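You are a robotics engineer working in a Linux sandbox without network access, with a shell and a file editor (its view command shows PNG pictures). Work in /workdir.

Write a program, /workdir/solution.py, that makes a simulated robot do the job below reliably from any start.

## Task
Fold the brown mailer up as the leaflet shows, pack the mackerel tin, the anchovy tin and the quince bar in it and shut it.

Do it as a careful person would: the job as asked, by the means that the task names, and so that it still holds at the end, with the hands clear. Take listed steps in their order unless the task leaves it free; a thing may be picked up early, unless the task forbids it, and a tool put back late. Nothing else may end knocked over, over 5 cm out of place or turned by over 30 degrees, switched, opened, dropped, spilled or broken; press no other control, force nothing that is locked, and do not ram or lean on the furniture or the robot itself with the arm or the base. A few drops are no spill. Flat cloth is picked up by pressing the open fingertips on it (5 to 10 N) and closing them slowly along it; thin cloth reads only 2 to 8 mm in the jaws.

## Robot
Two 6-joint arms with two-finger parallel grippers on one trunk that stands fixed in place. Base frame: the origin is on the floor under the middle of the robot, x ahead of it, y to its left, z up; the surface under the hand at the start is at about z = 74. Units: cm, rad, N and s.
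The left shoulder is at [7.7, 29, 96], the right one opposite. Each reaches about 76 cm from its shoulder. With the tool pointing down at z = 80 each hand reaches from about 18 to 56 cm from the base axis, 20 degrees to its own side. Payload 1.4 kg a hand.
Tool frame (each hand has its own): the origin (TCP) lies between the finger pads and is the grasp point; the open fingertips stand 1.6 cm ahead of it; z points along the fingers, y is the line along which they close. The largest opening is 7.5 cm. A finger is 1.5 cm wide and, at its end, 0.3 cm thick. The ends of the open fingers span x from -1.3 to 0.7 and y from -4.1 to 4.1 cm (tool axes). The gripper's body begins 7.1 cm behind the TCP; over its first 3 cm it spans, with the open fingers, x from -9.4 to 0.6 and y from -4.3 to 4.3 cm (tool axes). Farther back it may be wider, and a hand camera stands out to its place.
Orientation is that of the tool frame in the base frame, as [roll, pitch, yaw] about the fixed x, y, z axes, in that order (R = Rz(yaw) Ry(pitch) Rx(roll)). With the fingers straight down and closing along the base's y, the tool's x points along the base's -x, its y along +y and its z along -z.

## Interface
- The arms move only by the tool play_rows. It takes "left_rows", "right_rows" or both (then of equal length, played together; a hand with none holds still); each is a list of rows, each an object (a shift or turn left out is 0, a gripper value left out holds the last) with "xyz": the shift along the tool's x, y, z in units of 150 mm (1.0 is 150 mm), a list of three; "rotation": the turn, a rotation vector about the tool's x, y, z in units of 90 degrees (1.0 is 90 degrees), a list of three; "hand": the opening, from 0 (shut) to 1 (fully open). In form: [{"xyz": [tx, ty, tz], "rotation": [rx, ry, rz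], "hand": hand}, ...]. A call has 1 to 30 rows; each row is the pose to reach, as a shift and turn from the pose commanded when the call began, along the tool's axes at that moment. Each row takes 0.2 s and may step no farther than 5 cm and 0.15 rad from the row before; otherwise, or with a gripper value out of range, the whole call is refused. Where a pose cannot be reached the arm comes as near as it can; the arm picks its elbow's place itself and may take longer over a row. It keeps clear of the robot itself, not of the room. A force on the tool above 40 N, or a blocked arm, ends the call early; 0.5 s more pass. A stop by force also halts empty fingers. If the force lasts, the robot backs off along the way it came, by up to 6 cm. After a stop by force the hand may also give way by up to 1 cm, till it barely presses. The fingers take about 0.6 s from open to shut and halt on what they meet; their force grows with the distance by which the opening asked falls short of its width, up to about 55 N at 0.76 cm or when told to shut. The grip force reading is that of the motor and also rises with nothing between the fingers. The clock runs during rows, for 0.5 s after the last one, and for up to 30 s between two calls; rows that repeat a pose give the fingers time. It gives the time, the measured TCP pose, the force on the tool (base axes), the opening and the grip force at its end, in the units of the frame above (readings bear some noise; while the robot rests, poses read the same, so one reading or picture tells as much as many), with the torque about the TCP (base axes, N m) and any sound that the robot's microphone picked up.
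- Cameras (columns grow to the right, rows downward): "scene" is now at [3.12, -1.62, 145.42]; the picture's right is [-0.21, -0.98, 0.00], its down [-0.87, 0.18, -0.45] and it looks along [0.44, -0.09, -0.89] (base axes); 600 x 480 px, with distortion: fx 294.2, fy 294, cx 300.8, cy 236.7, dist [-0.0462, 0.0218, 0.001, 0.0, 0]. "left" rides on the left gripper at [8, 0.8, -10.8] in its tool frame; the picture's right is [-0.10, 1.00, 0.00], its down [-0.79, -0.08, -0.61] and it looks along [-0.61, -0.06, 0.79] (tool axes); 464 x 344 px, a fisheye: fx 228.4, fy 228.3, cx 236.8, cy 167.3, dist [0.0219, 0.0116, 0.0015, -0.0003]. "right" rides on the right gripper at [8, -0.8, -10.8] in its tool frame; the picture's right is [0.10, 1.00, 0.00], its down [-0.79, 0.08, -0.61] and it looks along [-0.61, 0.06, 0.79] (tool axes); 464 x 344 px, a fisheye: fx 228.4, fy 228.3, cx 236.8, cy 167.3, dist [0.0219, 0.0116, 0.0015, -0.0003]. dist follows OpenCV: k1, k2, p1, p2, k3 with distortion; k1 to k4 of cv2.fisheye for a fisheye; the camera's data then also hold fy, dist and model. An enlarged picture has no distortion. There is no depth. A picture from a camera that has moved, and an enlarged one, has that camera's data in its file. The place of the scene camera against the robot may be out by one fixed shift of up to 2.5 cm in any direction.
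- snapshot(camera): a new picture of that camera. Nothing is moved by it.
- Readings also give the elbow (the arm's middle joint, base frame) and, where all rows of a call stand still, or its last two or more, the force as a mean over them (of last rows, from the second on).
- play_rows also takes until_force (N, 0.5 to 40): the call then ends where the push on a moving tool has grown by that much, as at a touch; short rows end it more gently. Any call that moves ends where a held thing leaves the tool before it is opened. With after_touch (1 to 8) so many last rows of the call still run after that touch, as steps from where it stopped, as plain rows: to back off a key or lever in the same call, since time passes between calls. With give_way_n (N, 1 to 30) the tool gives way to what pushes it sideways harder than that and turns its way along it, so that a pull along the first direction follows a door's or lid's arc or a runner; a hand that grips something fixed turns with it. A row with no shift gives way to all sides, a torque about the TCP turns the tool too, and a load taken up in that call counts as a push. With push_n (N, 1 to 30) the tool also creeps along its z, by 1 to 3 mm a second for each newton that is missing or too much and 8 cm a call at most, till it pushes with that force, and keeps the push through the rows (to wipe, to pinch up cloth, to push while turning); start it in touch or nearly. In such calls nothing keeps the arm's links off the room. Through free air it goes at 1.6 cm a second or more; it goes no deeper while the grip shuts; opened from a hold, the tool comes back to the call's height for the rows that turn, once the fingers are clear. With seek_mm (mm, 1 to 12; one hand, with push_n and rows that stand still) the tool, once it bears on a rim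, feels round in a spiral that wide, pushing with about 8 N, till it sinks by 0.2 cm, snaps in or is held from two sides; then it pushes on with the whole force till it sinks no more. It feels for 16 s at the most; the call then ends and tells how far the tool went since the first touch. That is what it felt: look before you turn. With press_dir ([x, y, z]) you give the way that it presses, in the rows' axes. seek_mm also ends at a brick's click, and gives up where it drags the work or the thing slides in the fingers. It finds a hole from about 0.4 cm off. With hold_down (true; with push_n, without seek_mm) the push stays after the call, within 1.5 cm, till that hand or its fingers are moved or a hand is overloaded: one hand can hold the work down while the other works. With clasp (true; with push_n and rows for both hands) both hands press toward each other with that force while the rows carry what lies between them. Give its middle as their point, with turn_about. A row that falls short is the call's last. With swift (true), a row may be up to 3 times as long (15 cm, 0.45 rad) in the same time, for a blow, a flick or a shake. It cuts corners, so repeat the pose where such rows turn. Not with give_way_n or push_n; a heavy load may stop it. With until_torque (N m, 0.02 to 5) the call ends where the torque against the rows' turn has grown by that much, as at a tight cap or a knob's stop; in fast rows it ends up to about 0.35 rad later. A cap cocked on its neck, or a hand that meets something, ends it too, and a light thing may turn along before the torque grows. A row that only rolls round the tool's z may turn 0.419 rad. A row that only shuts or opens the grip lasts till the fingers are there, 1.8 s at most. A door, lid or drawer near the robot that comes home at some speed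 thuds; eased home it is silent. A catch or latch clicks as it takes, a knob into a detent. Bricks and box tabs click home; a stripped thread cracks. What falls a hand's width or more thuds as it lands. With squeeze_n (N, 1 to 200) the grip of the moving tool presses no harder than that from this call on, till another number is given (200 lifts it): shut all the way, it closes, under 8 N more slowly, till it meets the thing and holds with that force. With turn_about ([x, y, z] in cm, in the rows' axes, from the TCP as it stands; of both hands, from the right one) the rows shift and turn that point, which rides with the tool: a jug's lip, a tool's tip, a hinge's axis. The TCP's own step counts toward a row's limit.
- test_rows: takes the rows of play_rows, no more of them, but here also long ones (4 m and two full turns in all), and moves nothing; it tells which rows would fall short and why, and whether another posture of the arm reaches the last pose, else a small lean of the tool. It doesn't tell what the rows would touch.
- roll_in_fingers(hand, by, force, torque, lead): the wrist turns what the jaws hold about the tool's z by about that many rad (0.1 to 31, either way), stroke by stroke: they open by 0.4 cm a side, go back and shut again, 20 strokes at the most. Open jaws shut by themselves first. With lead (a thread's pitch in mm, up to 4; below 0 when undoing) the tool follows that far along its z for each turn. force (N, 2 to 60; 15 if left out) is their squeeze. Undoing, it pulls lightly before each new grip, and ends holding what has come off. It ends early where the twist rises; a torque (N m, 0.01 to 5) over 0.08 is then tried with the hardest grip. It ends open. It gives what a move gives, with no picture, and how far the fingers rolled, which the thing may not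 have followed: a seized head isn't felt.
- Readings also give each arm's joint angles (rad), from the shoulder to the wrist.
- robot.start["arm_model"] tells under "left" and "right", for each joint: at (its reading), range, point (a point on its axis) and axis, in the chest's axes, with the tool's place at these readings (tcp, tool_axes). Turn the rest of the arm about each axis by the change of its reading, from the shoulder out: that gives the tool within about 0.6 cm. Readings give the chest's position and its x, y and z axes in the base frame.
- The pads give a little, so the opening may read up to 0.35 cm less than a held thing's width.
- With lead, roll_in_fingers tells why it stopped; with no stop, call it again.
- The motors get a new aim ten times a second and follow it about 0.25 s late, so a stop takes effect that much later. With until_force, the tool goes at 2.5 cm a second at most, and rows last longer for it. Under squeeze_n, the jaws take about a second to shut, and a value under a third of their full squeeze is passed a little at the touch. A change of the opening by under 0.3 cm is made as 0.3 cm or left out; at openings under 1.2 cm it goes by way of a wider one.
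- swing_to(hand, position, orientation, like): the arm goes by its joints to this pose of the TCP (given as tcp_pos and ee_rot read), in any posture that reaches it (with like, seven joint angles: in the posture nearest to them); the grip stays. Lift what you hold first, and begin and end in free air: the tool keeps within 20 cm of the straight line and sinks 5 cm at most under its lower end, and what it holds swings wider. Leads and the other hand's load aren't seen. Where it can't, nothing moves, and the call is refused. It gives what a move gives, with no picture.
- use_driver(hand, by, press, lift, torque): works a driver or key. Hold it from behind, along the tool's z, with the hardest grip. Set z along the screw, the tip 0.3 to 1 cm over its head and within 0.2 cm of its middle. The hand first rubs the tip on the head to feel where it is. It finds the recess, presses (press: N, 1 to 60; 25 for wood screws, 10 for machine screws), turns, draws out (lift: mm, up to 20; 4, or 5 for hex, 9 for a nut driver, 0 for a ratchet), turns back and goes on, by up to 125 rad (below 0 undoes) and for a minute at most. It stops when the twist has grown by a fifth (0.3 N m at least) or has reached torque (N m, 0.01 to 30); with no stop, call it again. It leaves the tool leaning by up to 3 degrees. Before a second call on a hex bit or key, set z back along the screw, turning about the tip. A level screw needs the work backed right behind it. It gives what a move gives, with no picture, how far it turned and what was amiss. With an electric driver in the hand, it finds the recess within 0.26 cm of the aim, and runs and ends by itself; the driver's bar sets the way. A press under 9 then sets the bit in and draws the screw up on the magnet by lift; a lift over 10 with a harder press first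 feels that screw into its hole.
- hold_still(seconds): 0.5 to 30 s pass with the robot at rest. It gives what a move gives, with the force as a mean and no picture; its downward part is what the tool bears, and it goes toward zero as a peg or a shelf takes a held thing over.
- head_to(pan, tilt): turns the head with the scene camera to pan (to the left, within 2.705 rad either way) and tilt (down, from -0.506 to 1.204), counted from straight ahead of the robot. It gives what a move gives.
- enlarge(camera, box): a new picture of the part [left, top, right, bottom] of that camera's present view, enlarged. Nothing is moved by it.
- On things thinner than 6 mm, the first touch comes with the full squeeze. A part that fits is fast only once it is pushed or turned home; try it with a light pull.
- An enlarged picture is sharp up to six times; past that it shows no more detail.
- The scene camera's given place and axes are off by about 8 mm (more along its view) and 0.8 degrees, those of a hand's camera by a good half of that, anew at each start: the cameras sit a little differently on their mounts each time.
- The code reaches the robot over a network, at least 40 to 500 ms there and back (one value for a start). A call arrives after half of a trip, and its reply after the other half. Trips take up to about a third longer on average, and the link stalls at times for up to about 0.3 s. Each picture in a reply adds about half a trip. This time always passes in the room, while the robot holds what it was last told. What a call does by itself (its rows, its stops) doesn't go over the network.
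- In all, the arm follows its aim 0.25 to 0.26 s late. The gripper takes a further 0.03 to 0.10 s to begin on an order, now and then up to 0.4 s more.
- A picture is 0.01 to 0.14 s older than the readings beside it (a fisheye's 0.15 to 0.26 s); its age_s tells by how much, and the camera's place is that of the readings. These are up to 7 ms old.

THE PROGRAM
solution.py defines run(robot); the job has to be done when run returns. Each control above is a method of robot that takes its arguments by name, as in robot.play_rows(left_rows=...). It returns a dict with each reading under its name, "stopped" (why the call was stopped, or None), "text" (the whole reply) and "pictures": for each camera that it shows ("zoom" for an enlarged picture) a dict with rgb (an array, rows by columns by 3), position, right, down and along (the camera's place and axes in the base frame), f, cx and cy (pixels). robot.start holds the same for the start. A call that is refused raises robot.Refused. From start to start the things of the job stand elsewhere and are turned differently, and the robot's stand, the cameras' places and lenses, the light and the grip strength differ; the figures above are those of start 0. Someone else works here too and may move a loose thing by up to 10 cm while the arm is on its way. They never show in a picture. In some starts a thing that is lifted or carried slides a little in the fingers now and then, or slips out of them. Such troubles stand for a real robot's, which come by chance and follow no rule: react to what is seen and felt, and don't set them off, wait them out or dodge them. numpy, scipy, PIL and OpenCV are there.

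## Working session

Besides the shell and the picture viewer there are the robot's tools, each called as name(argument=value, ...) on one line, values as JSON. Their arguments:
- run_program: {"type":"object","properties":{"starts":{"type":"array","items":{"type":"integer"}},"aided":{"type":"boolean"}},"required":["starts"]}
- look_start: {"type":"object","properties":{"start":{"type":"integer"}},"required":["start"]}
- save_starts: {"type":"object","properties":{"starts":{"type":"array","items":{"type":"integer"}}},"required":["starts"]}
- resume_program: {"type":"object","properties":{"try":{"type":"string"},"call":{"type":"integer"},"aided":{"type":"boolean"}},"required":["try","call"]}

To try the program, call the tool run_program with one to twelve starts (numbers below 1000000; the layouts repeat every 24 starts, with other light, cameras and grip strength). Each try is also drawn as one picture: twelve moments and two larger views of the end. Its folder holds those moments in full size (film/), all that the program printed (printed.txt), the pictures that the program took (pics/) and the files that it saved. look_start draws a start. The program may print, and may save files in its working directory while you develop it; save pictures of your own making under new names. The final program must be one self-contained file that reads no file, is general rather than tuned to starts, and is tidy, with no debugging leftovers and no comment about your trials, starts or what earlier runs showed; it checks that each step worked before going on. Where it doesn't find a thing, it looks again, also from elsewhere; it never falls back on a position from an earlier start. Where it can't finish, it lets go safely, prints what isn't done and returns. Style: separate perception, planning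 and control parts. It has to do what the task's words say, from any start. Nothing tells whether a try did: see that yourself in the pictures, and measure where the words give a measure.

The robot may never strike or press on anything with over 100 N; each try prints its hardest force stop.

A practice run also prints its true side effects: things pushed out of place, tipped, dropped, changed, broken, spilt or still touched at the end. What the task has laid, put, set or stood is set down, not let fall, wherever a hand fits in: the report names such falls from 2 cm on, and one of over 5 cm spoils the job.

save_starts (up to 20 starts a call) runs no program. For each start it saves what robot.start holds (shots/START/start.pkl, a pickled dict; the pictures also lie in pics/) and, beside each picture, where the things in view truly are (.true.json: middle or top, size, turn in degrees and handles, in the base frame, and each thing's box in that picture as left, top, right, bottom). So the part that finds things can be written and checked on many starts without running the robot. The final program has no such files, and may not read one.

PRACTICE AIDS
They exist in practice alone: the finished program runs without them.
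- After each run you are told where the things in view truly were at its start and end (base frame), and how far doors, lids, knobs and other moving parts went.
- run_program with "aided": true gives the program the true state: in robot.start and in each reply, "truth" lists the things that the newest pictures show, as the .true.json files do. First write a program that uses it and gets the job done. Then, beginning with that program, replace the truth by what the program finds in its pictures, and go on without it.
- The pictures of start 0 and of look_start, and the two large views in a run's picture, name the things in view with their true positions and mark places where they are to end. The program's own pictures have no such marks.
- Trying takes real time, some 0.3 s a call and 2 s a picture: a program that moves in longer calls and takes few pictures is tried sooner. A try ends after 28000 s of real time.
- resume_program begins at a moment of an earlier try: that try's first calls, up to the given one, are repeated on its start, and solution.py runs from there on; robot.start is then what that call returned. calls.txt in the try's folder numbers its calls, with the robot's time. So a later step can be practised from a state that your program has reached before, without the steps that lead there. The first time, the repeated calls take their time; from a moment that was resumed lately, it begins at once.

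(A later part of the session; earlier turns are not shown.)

```bash
cd /workdir; ls -la . dev tmp | head -120
```

```text
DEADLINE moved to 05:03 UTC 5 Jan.
run040 edge-lift battery: OPEN gripper lower pad, lean 8..14 with skew (side 7, yaw 10, either sign) 16/16; closed tip unreliable.
run043: WORKS: edge_lift (open, N=8, tool barely rotating) to 54deg -> B rest 9; pinch front wall at lean 45 (grip reads 0.26 vs 0 empty), wrist-fold to 133 -> rest 67. Blank then tips onto lid side (base tilted 14). dev/s1.py has the steps; ck()/load() checkpoints in util.py; dev/mock.py x y yaw = offline reach check.
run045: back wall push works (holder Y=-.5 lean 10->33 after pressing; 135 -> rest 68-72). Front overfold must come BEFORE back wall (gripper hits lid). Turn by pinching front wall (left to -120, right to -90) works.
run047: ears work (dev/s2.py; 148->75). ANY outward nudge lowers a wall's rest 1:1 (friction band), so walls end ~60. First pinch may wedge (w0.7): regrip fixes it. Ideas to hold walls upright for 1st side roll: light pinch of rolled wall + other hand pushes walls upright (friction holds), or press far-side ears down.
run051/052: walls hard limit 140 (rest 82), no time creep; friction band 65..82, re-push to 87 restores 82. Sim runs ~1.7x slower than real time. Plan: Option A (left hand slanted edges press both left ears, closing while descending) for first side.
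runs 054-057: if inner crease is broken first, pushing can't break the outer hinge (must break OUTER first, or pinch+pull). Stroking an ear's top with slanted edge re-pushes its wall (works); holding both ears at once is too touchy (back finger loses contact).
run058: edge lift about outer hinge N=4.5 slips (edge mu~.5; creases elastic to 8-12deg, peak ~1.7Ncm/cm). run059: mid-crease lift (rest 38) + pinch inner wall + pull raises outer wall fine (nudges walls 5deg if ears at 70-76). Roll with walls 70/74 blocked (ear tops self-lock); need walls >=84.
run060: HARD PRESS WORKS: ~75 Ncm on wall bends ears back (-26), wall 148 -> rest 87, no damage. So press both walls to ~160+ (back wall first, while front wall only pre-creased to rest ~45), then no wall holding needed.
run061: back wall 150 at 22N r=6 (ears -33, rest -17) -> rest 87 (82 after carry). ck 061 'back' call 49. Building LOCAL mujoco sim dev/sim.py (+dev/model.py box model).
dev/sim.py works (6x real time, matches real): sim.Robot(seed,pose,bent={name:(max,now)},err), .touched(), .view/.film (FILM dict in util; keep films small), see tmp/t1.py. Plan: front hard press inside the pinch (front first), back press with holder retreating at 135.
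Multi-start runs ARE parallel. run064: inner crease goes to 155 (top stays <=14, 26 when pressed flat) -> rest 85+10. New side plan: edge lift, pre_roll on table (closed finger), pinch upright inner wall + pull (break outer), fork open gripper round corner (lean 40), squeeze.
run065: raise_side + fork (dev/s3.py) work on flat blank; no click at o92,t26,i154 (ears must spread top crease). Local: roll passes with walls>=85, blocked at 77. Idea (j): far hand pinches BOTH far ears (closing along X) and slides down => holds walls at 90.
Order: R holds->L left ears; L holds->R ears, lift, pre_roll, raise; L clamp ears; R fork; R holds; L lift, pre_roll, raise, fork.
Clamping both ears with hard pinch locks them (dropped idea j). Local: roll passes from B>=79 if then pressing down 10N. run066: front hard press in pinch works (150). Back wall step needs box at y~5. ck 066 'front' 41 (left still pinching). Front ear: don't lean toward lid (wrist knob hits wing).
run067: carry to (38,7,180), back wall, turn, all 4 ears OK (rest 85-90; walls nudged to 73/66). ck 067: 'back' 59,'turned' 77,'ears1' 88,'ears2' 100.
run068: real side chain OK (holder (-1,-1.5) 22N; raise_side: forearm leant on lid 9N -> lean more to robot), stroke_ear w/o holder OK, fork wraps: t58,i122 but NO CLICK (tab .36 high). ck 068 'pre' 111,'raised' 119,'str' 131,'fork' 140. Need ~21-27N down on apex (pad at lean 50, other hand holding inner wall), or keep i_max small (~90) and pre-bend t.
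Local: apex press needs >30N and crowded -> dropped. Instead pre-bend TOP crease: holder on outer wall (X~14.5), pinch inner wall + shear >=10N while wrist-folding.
.:
total 80
drwxr-xr-x  9 agent agent  4096 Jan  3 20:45 .
drwxr-xr-x 22 root  root   4096 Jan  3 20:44 ..
drwxr-xr-x  2 agent agent  4096 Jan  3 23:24 __pycache__
drwxr-xr-x  2 agent agent  4096 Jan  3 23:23 dev
drwxr-xr-x  2 agent agent  4096 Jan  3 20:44 pics
drwxr-xr-x 69 agent agent  4096 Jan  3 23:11 runs
drwxr-xr-x 26 agent agent  4096 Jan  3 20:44 shots
-rw-r--r--  1 agent agent 29737 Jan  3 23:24 solution.py
drwxr-xr-x  3 agent agent  4096 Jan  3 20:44 start0
drwxr-xr-x  2 agent agent  4096 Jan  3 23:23 tmp

dev:
total 104
drwxr-xr-x 2 agent agent  4096 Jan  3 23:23 .
drwxr-xr-x 9 agent agent  4096 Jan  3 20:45 ..
-rwxr-xr-x 1 agent agent   144 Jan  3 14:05 b.sh
-rw-r--r-- 1 agent agent   261 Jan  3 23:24 e1.py
-rw-r--r-- 1 agent agent   147 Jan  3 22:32 e2.py
-rw-r--r-- 1 agent agent  1373 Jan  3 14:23 e3.py
-rw-r--r-- 1 agent agent  1500 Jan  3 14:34 e4.py
-rw-r--r-- 1 agent agent   777 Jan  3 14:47 e5.py
-rw-r--r-- 1 agent agent  4846 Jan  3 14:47 kin.py
-rw-r--r-- 1 agent agent  2131 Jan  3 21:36 mock.py
-rw-r--r-- 1 agent agent  1518 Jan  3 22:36 model.py
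-rw-r--r-- 1 agent agent   632 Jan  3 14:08 mont.py
-rw-r--r-- 1 agent agent  4559 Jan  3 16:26 mot.py
-rw-r--r-- 1 agent agent  9091 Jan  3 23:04 s1.py
-rw-r--r-- 1 agent agent  3751 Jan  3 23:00 s2.py
-rw-r--r-- 1 agent agent  3122 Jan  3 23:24 s3.py
-rw-r--r-- 1 agent agent 15936 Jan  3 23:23 sim.py
-rw-r--r-- 1 agent agent  4107 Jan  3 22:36 util.py

tmp:
total 13968
drwxr-xr-x 2 agent agent    4096 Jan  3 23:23 .
drwxr-xr-x 9 agent agent    4096 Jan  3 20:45 ..
-rw-r--r-- 1 agent agent 1234262 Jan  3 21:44 a.png
-rw-r--r-- 1 agent agent    3118 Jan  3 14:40 fitc.py
-rw-r--r-- 1 agent agent    1129 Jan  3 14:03 geo.py
-rw-r--r-- 1 agent agent     947 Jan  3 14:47 idk.py
-rw-r--r-- 1 agent agent 2787373 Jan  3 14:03 leaf.png
-rw-r--r-- 1 agent agent  243170 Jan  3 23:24 m.png
-rw-r--r-- 1 agent agent 4495960 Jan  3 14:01 m0.png
-rw-r--r-- 1 agent agent 4430892 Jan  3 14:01 m1.png
-rw-r--r-- 1 agent agent     631 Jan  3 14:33 plate.py
-rw-r--r-- 1 agent agent 1044514 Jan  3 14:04 rect.png
-rw-r--r-- 1 agent agent     937 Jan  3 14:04 rect.py
-rw-r--r-- 1 agent agent    1130 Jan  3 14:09 rect2.py
-rw-r--r-- 1 agent agent     752 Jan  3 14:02 summ.py
-rw-r--r-- 1 agent agent     454 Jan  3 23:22 t.py
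-rw-r--r-- 1 agent agent     786 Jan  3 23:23 t1.py
-rw-r--r-- 1 agent agent     244 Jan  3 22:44 t2.py
-rw-r--r-- 1 agent agent    1037 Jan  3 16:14 top.py
```

```bash
cd /workdir; cat dev/kin.py dev/mot.py dev/util.py
```

```text
import math
import numpy as np
from scipy.spatial.transform import Rotation as Rot

SIDE = {'left': 1.0, 'right': -1.0}
Q_LO = np.array([-2.583, -1.535, 0.035, -1.535, 0.035, -2.059])
Q_HI = np.array([3.019, 2.059, 3.054, 1.535, 3.106, 2.059])
UPPER, FORE, FORE_BEND, WRIST, HAND, CRANK = 26.4, 25.22, 0.240, 7.39, 16.63, 4.42

def unit(v):
    v = np.asarray(v, float)
    return v / np.linalg.norm(v)

def rot(axis, angle):
    return Rot.from_rotvec(unit(axis) * angle).as_matrix()

def ik(hand, p, R):
    """Joint angles (elbow up) for a tool pose, or None when out of reach."""
    s = SIDE[hand]
    w = np.asarray(p) - HAND * R[:, 2] - CRANK * R[:, 0] - (6.0, 30.0 * s, 96.0)
    head = math.atan2(w[1], w[0])
    er = np.array([math.cos(head), math.sin(head), 0.0]); en = np.array([-er[1], er[0], 0.0])
    z = R[:, 2]
    pitch = math.atan2(z @ er, z[2]) % (2 * math.pi)
    side = math.asin(max(-1, min(1, z @ en)))
    link = er * math.sin(pitch) + np.array([0, 0, math.cos(pitch)])
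    r = math.hypot(w[0], w[1]) - 2.0 - WRIST * math.sin(pitch)
    h = w[2] - WRIST * math.cos(pitch)
    d = math.hypot(r, h)
    c = (d * d - UPPER ** 2 - FORE ** 2) / (2 * UPPER * FORE)
    if abs(c) > 1:
        return None
    bend = math.acos(c)
    q2 = math.atan2(r, h) - math.atan2(FORE * math.sin(bend), UPPER + FORE * c)
    q4 = bend + FORE_BEND
    x0 = np.cross(en, link)
    y0 = np.cross(z, x0)
    roll = math.atan2(R[:, 0] @ y0, R[:, 0] @ x0)
    return np.array([-s * head, q2, q4, pitch - q2 - q4, math.pi / 2 + s * side, -s * roll])

def margin(hand, p, R):
    q = ik(hand, p, R)
    if q is None: return -1.0
    return float(min((q - Q_LO).min(), (Q_HI - q).min(), q[2] - FORE_BEND - 0.1))

def arm_points(hand, p, R):
    q = ik(hand, p, R); s = SIDE[hand]
    er = np.array([math.cos(-s * q[0]), math.sin(-s * q[0]), 0]); ez = np.array([0, 0, 1.0])
    sh = np.array([6, 30 * s, 96.0]) + 2 * er
    el = sh + UPPER * (er * math.sin(q[1]) + ez * math.cos(q[1]))
    a = q[1] + q[2] - FORE_BEND
    wr = el + FORE * (er * math.sin(a) + ez * math.cos(a))
    return sh, el, wr, np.asarray(p) - HAND * R[:, 2] - CRANK * R[:, 0]

def frame(z, x):
    z = unit(z); x = np.asarray(x, float); x = unit(x - (x @ z) * z)
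    return np.column_stack([x, np.cross(z, x), z])

def arm_spheres(hand, p, R, opening):
    """Centres and radii of spheres that cover a hand, its wrist and its forearm."""
    q = ik(hand, p, R); s = SIDE[hand]
    _, _, wr, W = arm_points(hand, p, R)
    er = np.array([math.cos(-s * q[0]), math.sin(-s * q[0]), 0]); en = np.array([-er[1], er[0], 0])
    link = unit(W - wr); out = np.cross(link, en)
    fore = er * math.sin(q[1] + q[2]) + np.array([0, 0, math.cos(q[1] + q[2])])
    T = lambda *v: p + R @ np.array(v, float)
    o = 3.75 * opening; C = []
    for k in (1, -1):
        C += [(T(0, k * (o + .1), 1.3), T(0, k * (o + .9), -5), .4), (T(0, k * (o + .1), 1.3), T(-6, k * (o + 1), -5), .3),
              (T(-.5, k * (o + 1.1), -6), T(-8.3, k * (o + 1.1), -6), .8)]
    C += [(T(x, -3.2, -8.1), T(x, 3.2, -8.1), .9) for x in (-.6, -4.4, -8.2)]
    C += [(T(-4.4, 0, -10), T(-4.4, 0, -18), 2.5), (T(8, 0, -10.8), T(4, 0, -11.3), 1.2),
          (W + .9 * out + 1.3 * link, W + 6.9 * out + 1.3 * link, 3.3), (wr, wr + .1 * en, 4.9),
          (wr + 2.9 * out, W + 4.1 * out, 3.0), (wr - 3 * fore, wr - 22 * fore, 3.5)]
    t = np.linspace(0, 1, 6)[:, None]
    return np.vstack([a + (b - a) * t for a, b, _ in C]), np.repeat([c[2] for c in C], 6)

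def arm_gap(left, right):
    (a, ra), (b, rb) = left, right
    return float((np.linalg.norm(a[:, None] - b, axis=2) - ra[:, None] - rb).min())

def plate_gap(sph):
    b, r = sph
    return float((np.hypot(np.maximum(b[:, 0] - 20.8, 0), b[:, 2] - 87.0) - r).min())

def chain(hand, q):
    """Joint axes, points on them, and the tool pose at joint angles q."""
    s = SIDE[hand]; ez = np.array([0, 0, 1.0])
    er = np.array([math.cos(-s * q[0]), math.sin(-s * q[0]), 0]); en = np.array([-er[1], er[0], 0])
    way = lambda a: er * math.sin(a) + ez * math.cos(a)
    foot = np.array([6, 30 * s, 96.0]); sh = foot + 2 * er
    el = sh + UPPER * way(q[1]); wr = el + FORE * way(q[1] + q[2] - FORE_BEND)
    link = way(q[1] + q[2] + q[3]); W = wr + WRIST * link
    side = s * (q[4] - math.pi / 2); z = link * math.cos(side) + en * math.sin(side)
    x0 = np.cross(en, link); x = x0 * math.cos(-s * q[5]) + np.cross(z, x0) * math.sin(-s * q[5])
    R = np.column_stack([x, np.cross(z, x), z])
    return np.array([-s * ez, en, en, en, -s * x0, -s * z]), np.array([foot, sh, el, wr, W, W]), W + HAND * z + CRANK * x, R

def fk(hand, q):
    return chain(hand, q)[2:]

def lever(hand, q, point):
    """Rows: how far (cm) a point on the tool moves per radian of each joint."""
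    axes, pts, _, _ = chain(hand, q)
    return np.cross(axes, point - pts)
TIP = np.array([0.0, 0.0, 1.6])
KP = np.array([80, 80, 80, 10, 10, 10.0])
FRICTION = np.array([.5, 1.0, 1.0, .09, .09, .09])
class Aim:
    """A point of the tool (off) at a place, with an orientation, pushing with force F."""
    def __init__(s, pt, R, F=(0, 0, 0), g=None, off=TIP):
        s.pt, s.R, s.F, s.g, s.off = np.array(pt, float), R, np.array(F, float), g, np.array(off, float)
    @property
    def p(s): return s.pt - s.R @ s.off
    def but(s, **k):
        d = dict(pt=s.pt, R=s.R, F=s.F, g=None, off=s.off); d.update(k); return Aim(**d)
    def toward(s, o, t):
        a = s.p + s.R @ o.off
        R = s.R @ Rot.from_rotvec(t * Rot.from_matrix(s.R.T @ o.R).as_rotvec()).as_matrix()
        return Aim(a + t * (o.pt - a), R, s.F + t * (o.F - s.F), o.g, o.off)
    def command(s, h):
        q = ik(h, s.p, s.R)
        if q is None or not s.F.any(): return s.p, s.R
        return fk(h, q + lever(h, q, s.pt) @ s.F / 100 / KP)
def turn_between(A, B): return np.linalg.norm(Rot.from_matrix(A.T @ B).as_rotvec())
class Arms:
    def __init__(self, robot):
        self.robot = robot; self.r = robot.start; self.n = 0; self.log = []
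        self.cmd = {h: self.meas(h) for h in SIDE}
        self.aim = {h: Aim(self.tip(h), self.meas(h)[1]) for h in SIDE}
        self.T = {}; self.keep(self.r)
    def keep(self, r):
        if 'left_tcp_pos' in r: self.r = r
        for t in r.get('truth') or []: self.T[t['name'].replace('brown mailer ', '')] = t
        return r
    def call(self, name, **k):
        self.n += 1
        r = self.keep(getattr(self.robot, name)(**k))
        for l in r['text'].split('\n'):
            if l and not l.startswith(('left_', 'right_', 'chest', 'head', 'clock', 'taken', 'stopped in', 'stops so')) and 'joints allow' not in l and 'times; it' not in l: print('  #', self.n, l[:170])
        return r
    def meas(self, h):
        return np.array(self.r[h + '_tcp_pos'], float), Rot.from_euler('xyz', self.r[h + '_ee_rot']).as_matrix()
    def tip(self, h, off=TIP):
        p, R = self.meas(h); return p + R @ off
    def push(self, h):
        q = ik(h, *self.meas(h)); qc = ik(h, *self.cmd[h])
        if q is None or qc is None: return np.zeros(3)
        J = lever(h, q, self.tip(h, self.aim[h].off)) / 100
        return np.linalg.lstsq(J / FRICTION[:, None], KP * (qc - q) / FRICTION, rcond=None)[0]
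    def swing(self, h, a):
        q = ik(h, a.p, a.R); k = {}
        if q is not None: k['like'] = [float(v) for v in np.insert(q, 2, 0.0)]
        r = self.call('swing_to', hand=h, position=[float(v) for v in a.p], orientation=[float(v) for v in Rot.from_matrix(a.R).as_euler('xyz')], **k)
        self.cmd[h] = (a.p, a.R); self.aim[h] = a
        if r['stopped']: raise RuntimeError('swing')
        return r
    def move(self, step=2.0, turn=0.12, hold=0, **kw):
        paths = {h: kw.pop(h) for h in SIDE if h in kw}
        paths = {h: v if isinstance(v, list) else [v] for h, v in paths.items()}
        n = max(len(v) for v in paths.values())
        rows = {h: [] for h in paths}; cur = {h: self.aim[h] for h in paths}
        for i in range(n):
            tg = {h: v[min(i, len(v) - 1)] for h, v in paths.items()}; m = 1
            for h in paths:
                a, b = cur[h].command(h), tg[h].command(h)
                m = max(m, math.ceil(max(np.linalg.norm(a[0] - b[0]) / step, turn_between(a[1], b[1]) / turn) - 1e-6))
            for h in paths:
                rows[h] += [cur[h].toward(tg[h], j / m) for j in range(1, m + 1)]; cur[h] = tg[h]
        for h in paths: rows[h] += [rows[h][-1]] * hold
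        for a in range(0, len(rows[h]), 30):
            args = {}
            for h in paths:
                p0, R0 = self.cmd[h]; out = []
                for w in rows[h][a:a + 30]:
                    p, R = w.command(h)
                    if margin(h, p, R) < -0.01: print('  !reach', h, p.round(1), None if ik(h, p, R) is None else ik(h, p, R).round(2))
                    row = {'xyz': (R0.T @ (p - p0) / 15).tolist(), 'rotation': (Rot.from_matrix(R0.T @ R).as_rotvec() / (math.pi / 2)).tolist()}
                    if w.g is not None: row['hand'] = float(w.g)
                    out.append(row)
                args[h + '_rows'] = out
            r = self.call('play_rows', **args, **kw)
            for h in paths: self.aim[h] = rows[h][a:a + 30][-1]; self.cmd[h] = self.aim[h].command(h)
            if 'out of reach' in r['text'] or r['stopped']: raise RuntimeError(str(r['stopped']))
        return r
np.set_printoptions(precision=2, suppress=True, linewidth=200)
np.set_printoptions(precision=2, suppress=True, linewidth=200)
import pickle, os, json
def proj(p,P):
    d=np.asarray(P)-p['position']; z=d@p['along']
    return np.array([p['f']*(d@p['right'])/z+p['cx'],p['f']*(d@p['down'])/z+p['cy']])
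AB={'front wall':'F','back wall':'B','lid':'Ld','tuck flap':'Tk','left front ear':'lfe','left back ear':'lbe','right front ear':'rfe','right back ear':'rbe','left outer wall':'lo','left wall top':'lt','left inner wall':'li','right outer wall':'ro','right wall top':'rt','right inner wall':'ri','left lid wing':'lw','right lid wing':'rw'}
def vs(v,n=1): return ','.join(f'{x:.{n}f}' for x in v)
LAST={}
def st(A,tag='',hands=()):
    m=A.T['brown mailer']; B=Box(A); s=f"{A.n} {tag} "; now=np.array([*m['centre'],m['yaw']/4,m['tilt']/4])
    if abs(now-LAST.get('box',0)).max()>.29: LAST['box']=now; s+=f"box {vs(m['centre'])} {m['yaw']:.0f} t{m['tilt']} "
    for n,a in AB.items():
        if n in A.T and abs(A.T[n]['now']-LAST.get(n,0))>1.5: LAST[n]=A.T[n]['now']; s+=f"{a}={LAST[n]:.0f} "
    for h in hands:
        s+=f" |{h[0]} {vs(B.loc(A.tip(h,A.aim[h].off)))} F {vs(B.R.T@A.push(h))}"
        if .02<A.r[h+'_grip_width']<7.3: s+=f" w{A.r[h+'_grip_width']}"
    if getattr(type(A.robot),'local',0):
        s+='  '+A.robot.touched()
        if FILM: A.robot.view(f'{A.n} {tag}'[:30],**FILM)
    print(s)
FILM={}
def lean(tilt,toward,xdir):
    """tool pointing down, its body leaning by tilt deg toward heading 'toward' (deg); camera side at heading xdir"""
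    t=np.radians(toward); x=np.radians(xdir)
    return rot([-math.sin(t),math.cos(t),0],np.radians(tilt))@frame([0,0,-1],[math.cos(x),math.sin(x),0])
def zoom(A,P,w=70):
    sc=A.sc; c=proj(sc,P)
    return A.call('enlarge',camera='scene',box=[int(c[0]-w),int(c[1]-w*.8),int(c[0]+w),int(c[1]+w*.8)])
def snap(A): A.sc=A.call('snapshot',camera='scene')['pictures']['scene']
def park(A):
    A.swing('left',Aim([25,45,98],lean(0,0,180))); A.swing('right',Aim([25,-45,98],lean(0,0,180))); snap(A)
FLIP=np.diag([1,-1,1.])
class Box:
    """mailer frame; m=-1 mirrors X (and swaps the hands)"""
    def __init__(s,A,m=1,pose=None):
        if pose is None: t=A.T['brown mailer']; pose=(*t['centre'][:2],t['yaw'])
        s.pose=np.array(pose,float); s.yaw=pose[2]; s.m=m
        s.R=rot([0,0,1],math.radians(s.yaw))@np.diag([m,1,1.]); s.c=np.array([*pose[:2],74.0])
        s.L,s.Rt=('left','right') if m>0 else ('right','left'); s.T=np.eye(3) if m>0 else FLIP
    def P(s,X,Y,Z): return s.c+s.R@np.array([X,Y,Z],float)
    def aim(s,pt,R,F=(0,0,0),g=None,off=TIP): return Aim(s.P(*pt),s.R@R@s.T,s.R@np.array(F,float),g,s.T@np.array(off,float))
    def loc(s,p): return s.R.T@(p-s.c)
    def at(s,A,h): return s.loc(A.tip(h,A.aim[h].off))
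def gaps(A):
    S={h:arm_spheres(h,*A.cmd[h],A.r[h+'_grip_width']/7.5) for h in SIDE}
    return round(arm_gap(S['left'],S['right']),1),round(plate_gap(S['left']),1),round(plate_gap(S['right']),1)
def RX(d): return rot([1,0,0],math.radians(d))
def RY(d): return rot([0,1,0],math.radians(d))
def RZ(d): return rot([0,0,1],math.radians(d))
def cs(a): return math.cos(math.radians(a)),math.sin(math.radians(a))
def hz(A,h,off,w=40):
    """zoom of the hand camera about a tool point"""
    s=-SIDE[h]*-1
    pos=np.array([8,.8*s,-10.8]); ri=unit([-.10*s,1,0]); al=unit([-.61,-.06*s,.79]); dn=np.cross(al,ri)
    d=np.array(off,float)-pos; x,y,z=d@ri,d@dn,d@al; r=math.hypot(x,y); th=math.atan2(r,z)
    u,v=236.8+228.4*th*x/r,167.3+228.4*th*y/r
    return A.call('enlarge',camera=h,box=[int(u-w),int(v-w*.75),int(u+w),int(v+w*.75)])
def ck(A,name):
    if type(A.robot).__name__=='M' or hasattr(type(A.robot),'local'): return
    pickle.dump({k:(v if k!='aim' else {h:a.__dict__ for h,a in v.items()}) for k,v in A.__dict__.items() if k in('n','cmd','aim','T','sc','mem')},open(f'ck_{name}.pkl','wb')); print('CK',name,A.n)
def load(A,run,name):
    d=pickle.load(open(f'/workdir/runs/{run}/ck_{name}.pkl','rb'))
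    for h,a in d.pop('aim').items(): A.aim[h]=Aim(**a)
    A.__dict__.update(d)
    if 'left_tcp_pos' not in A.robot.start: A.call('hold_still',seconds=.5)
```

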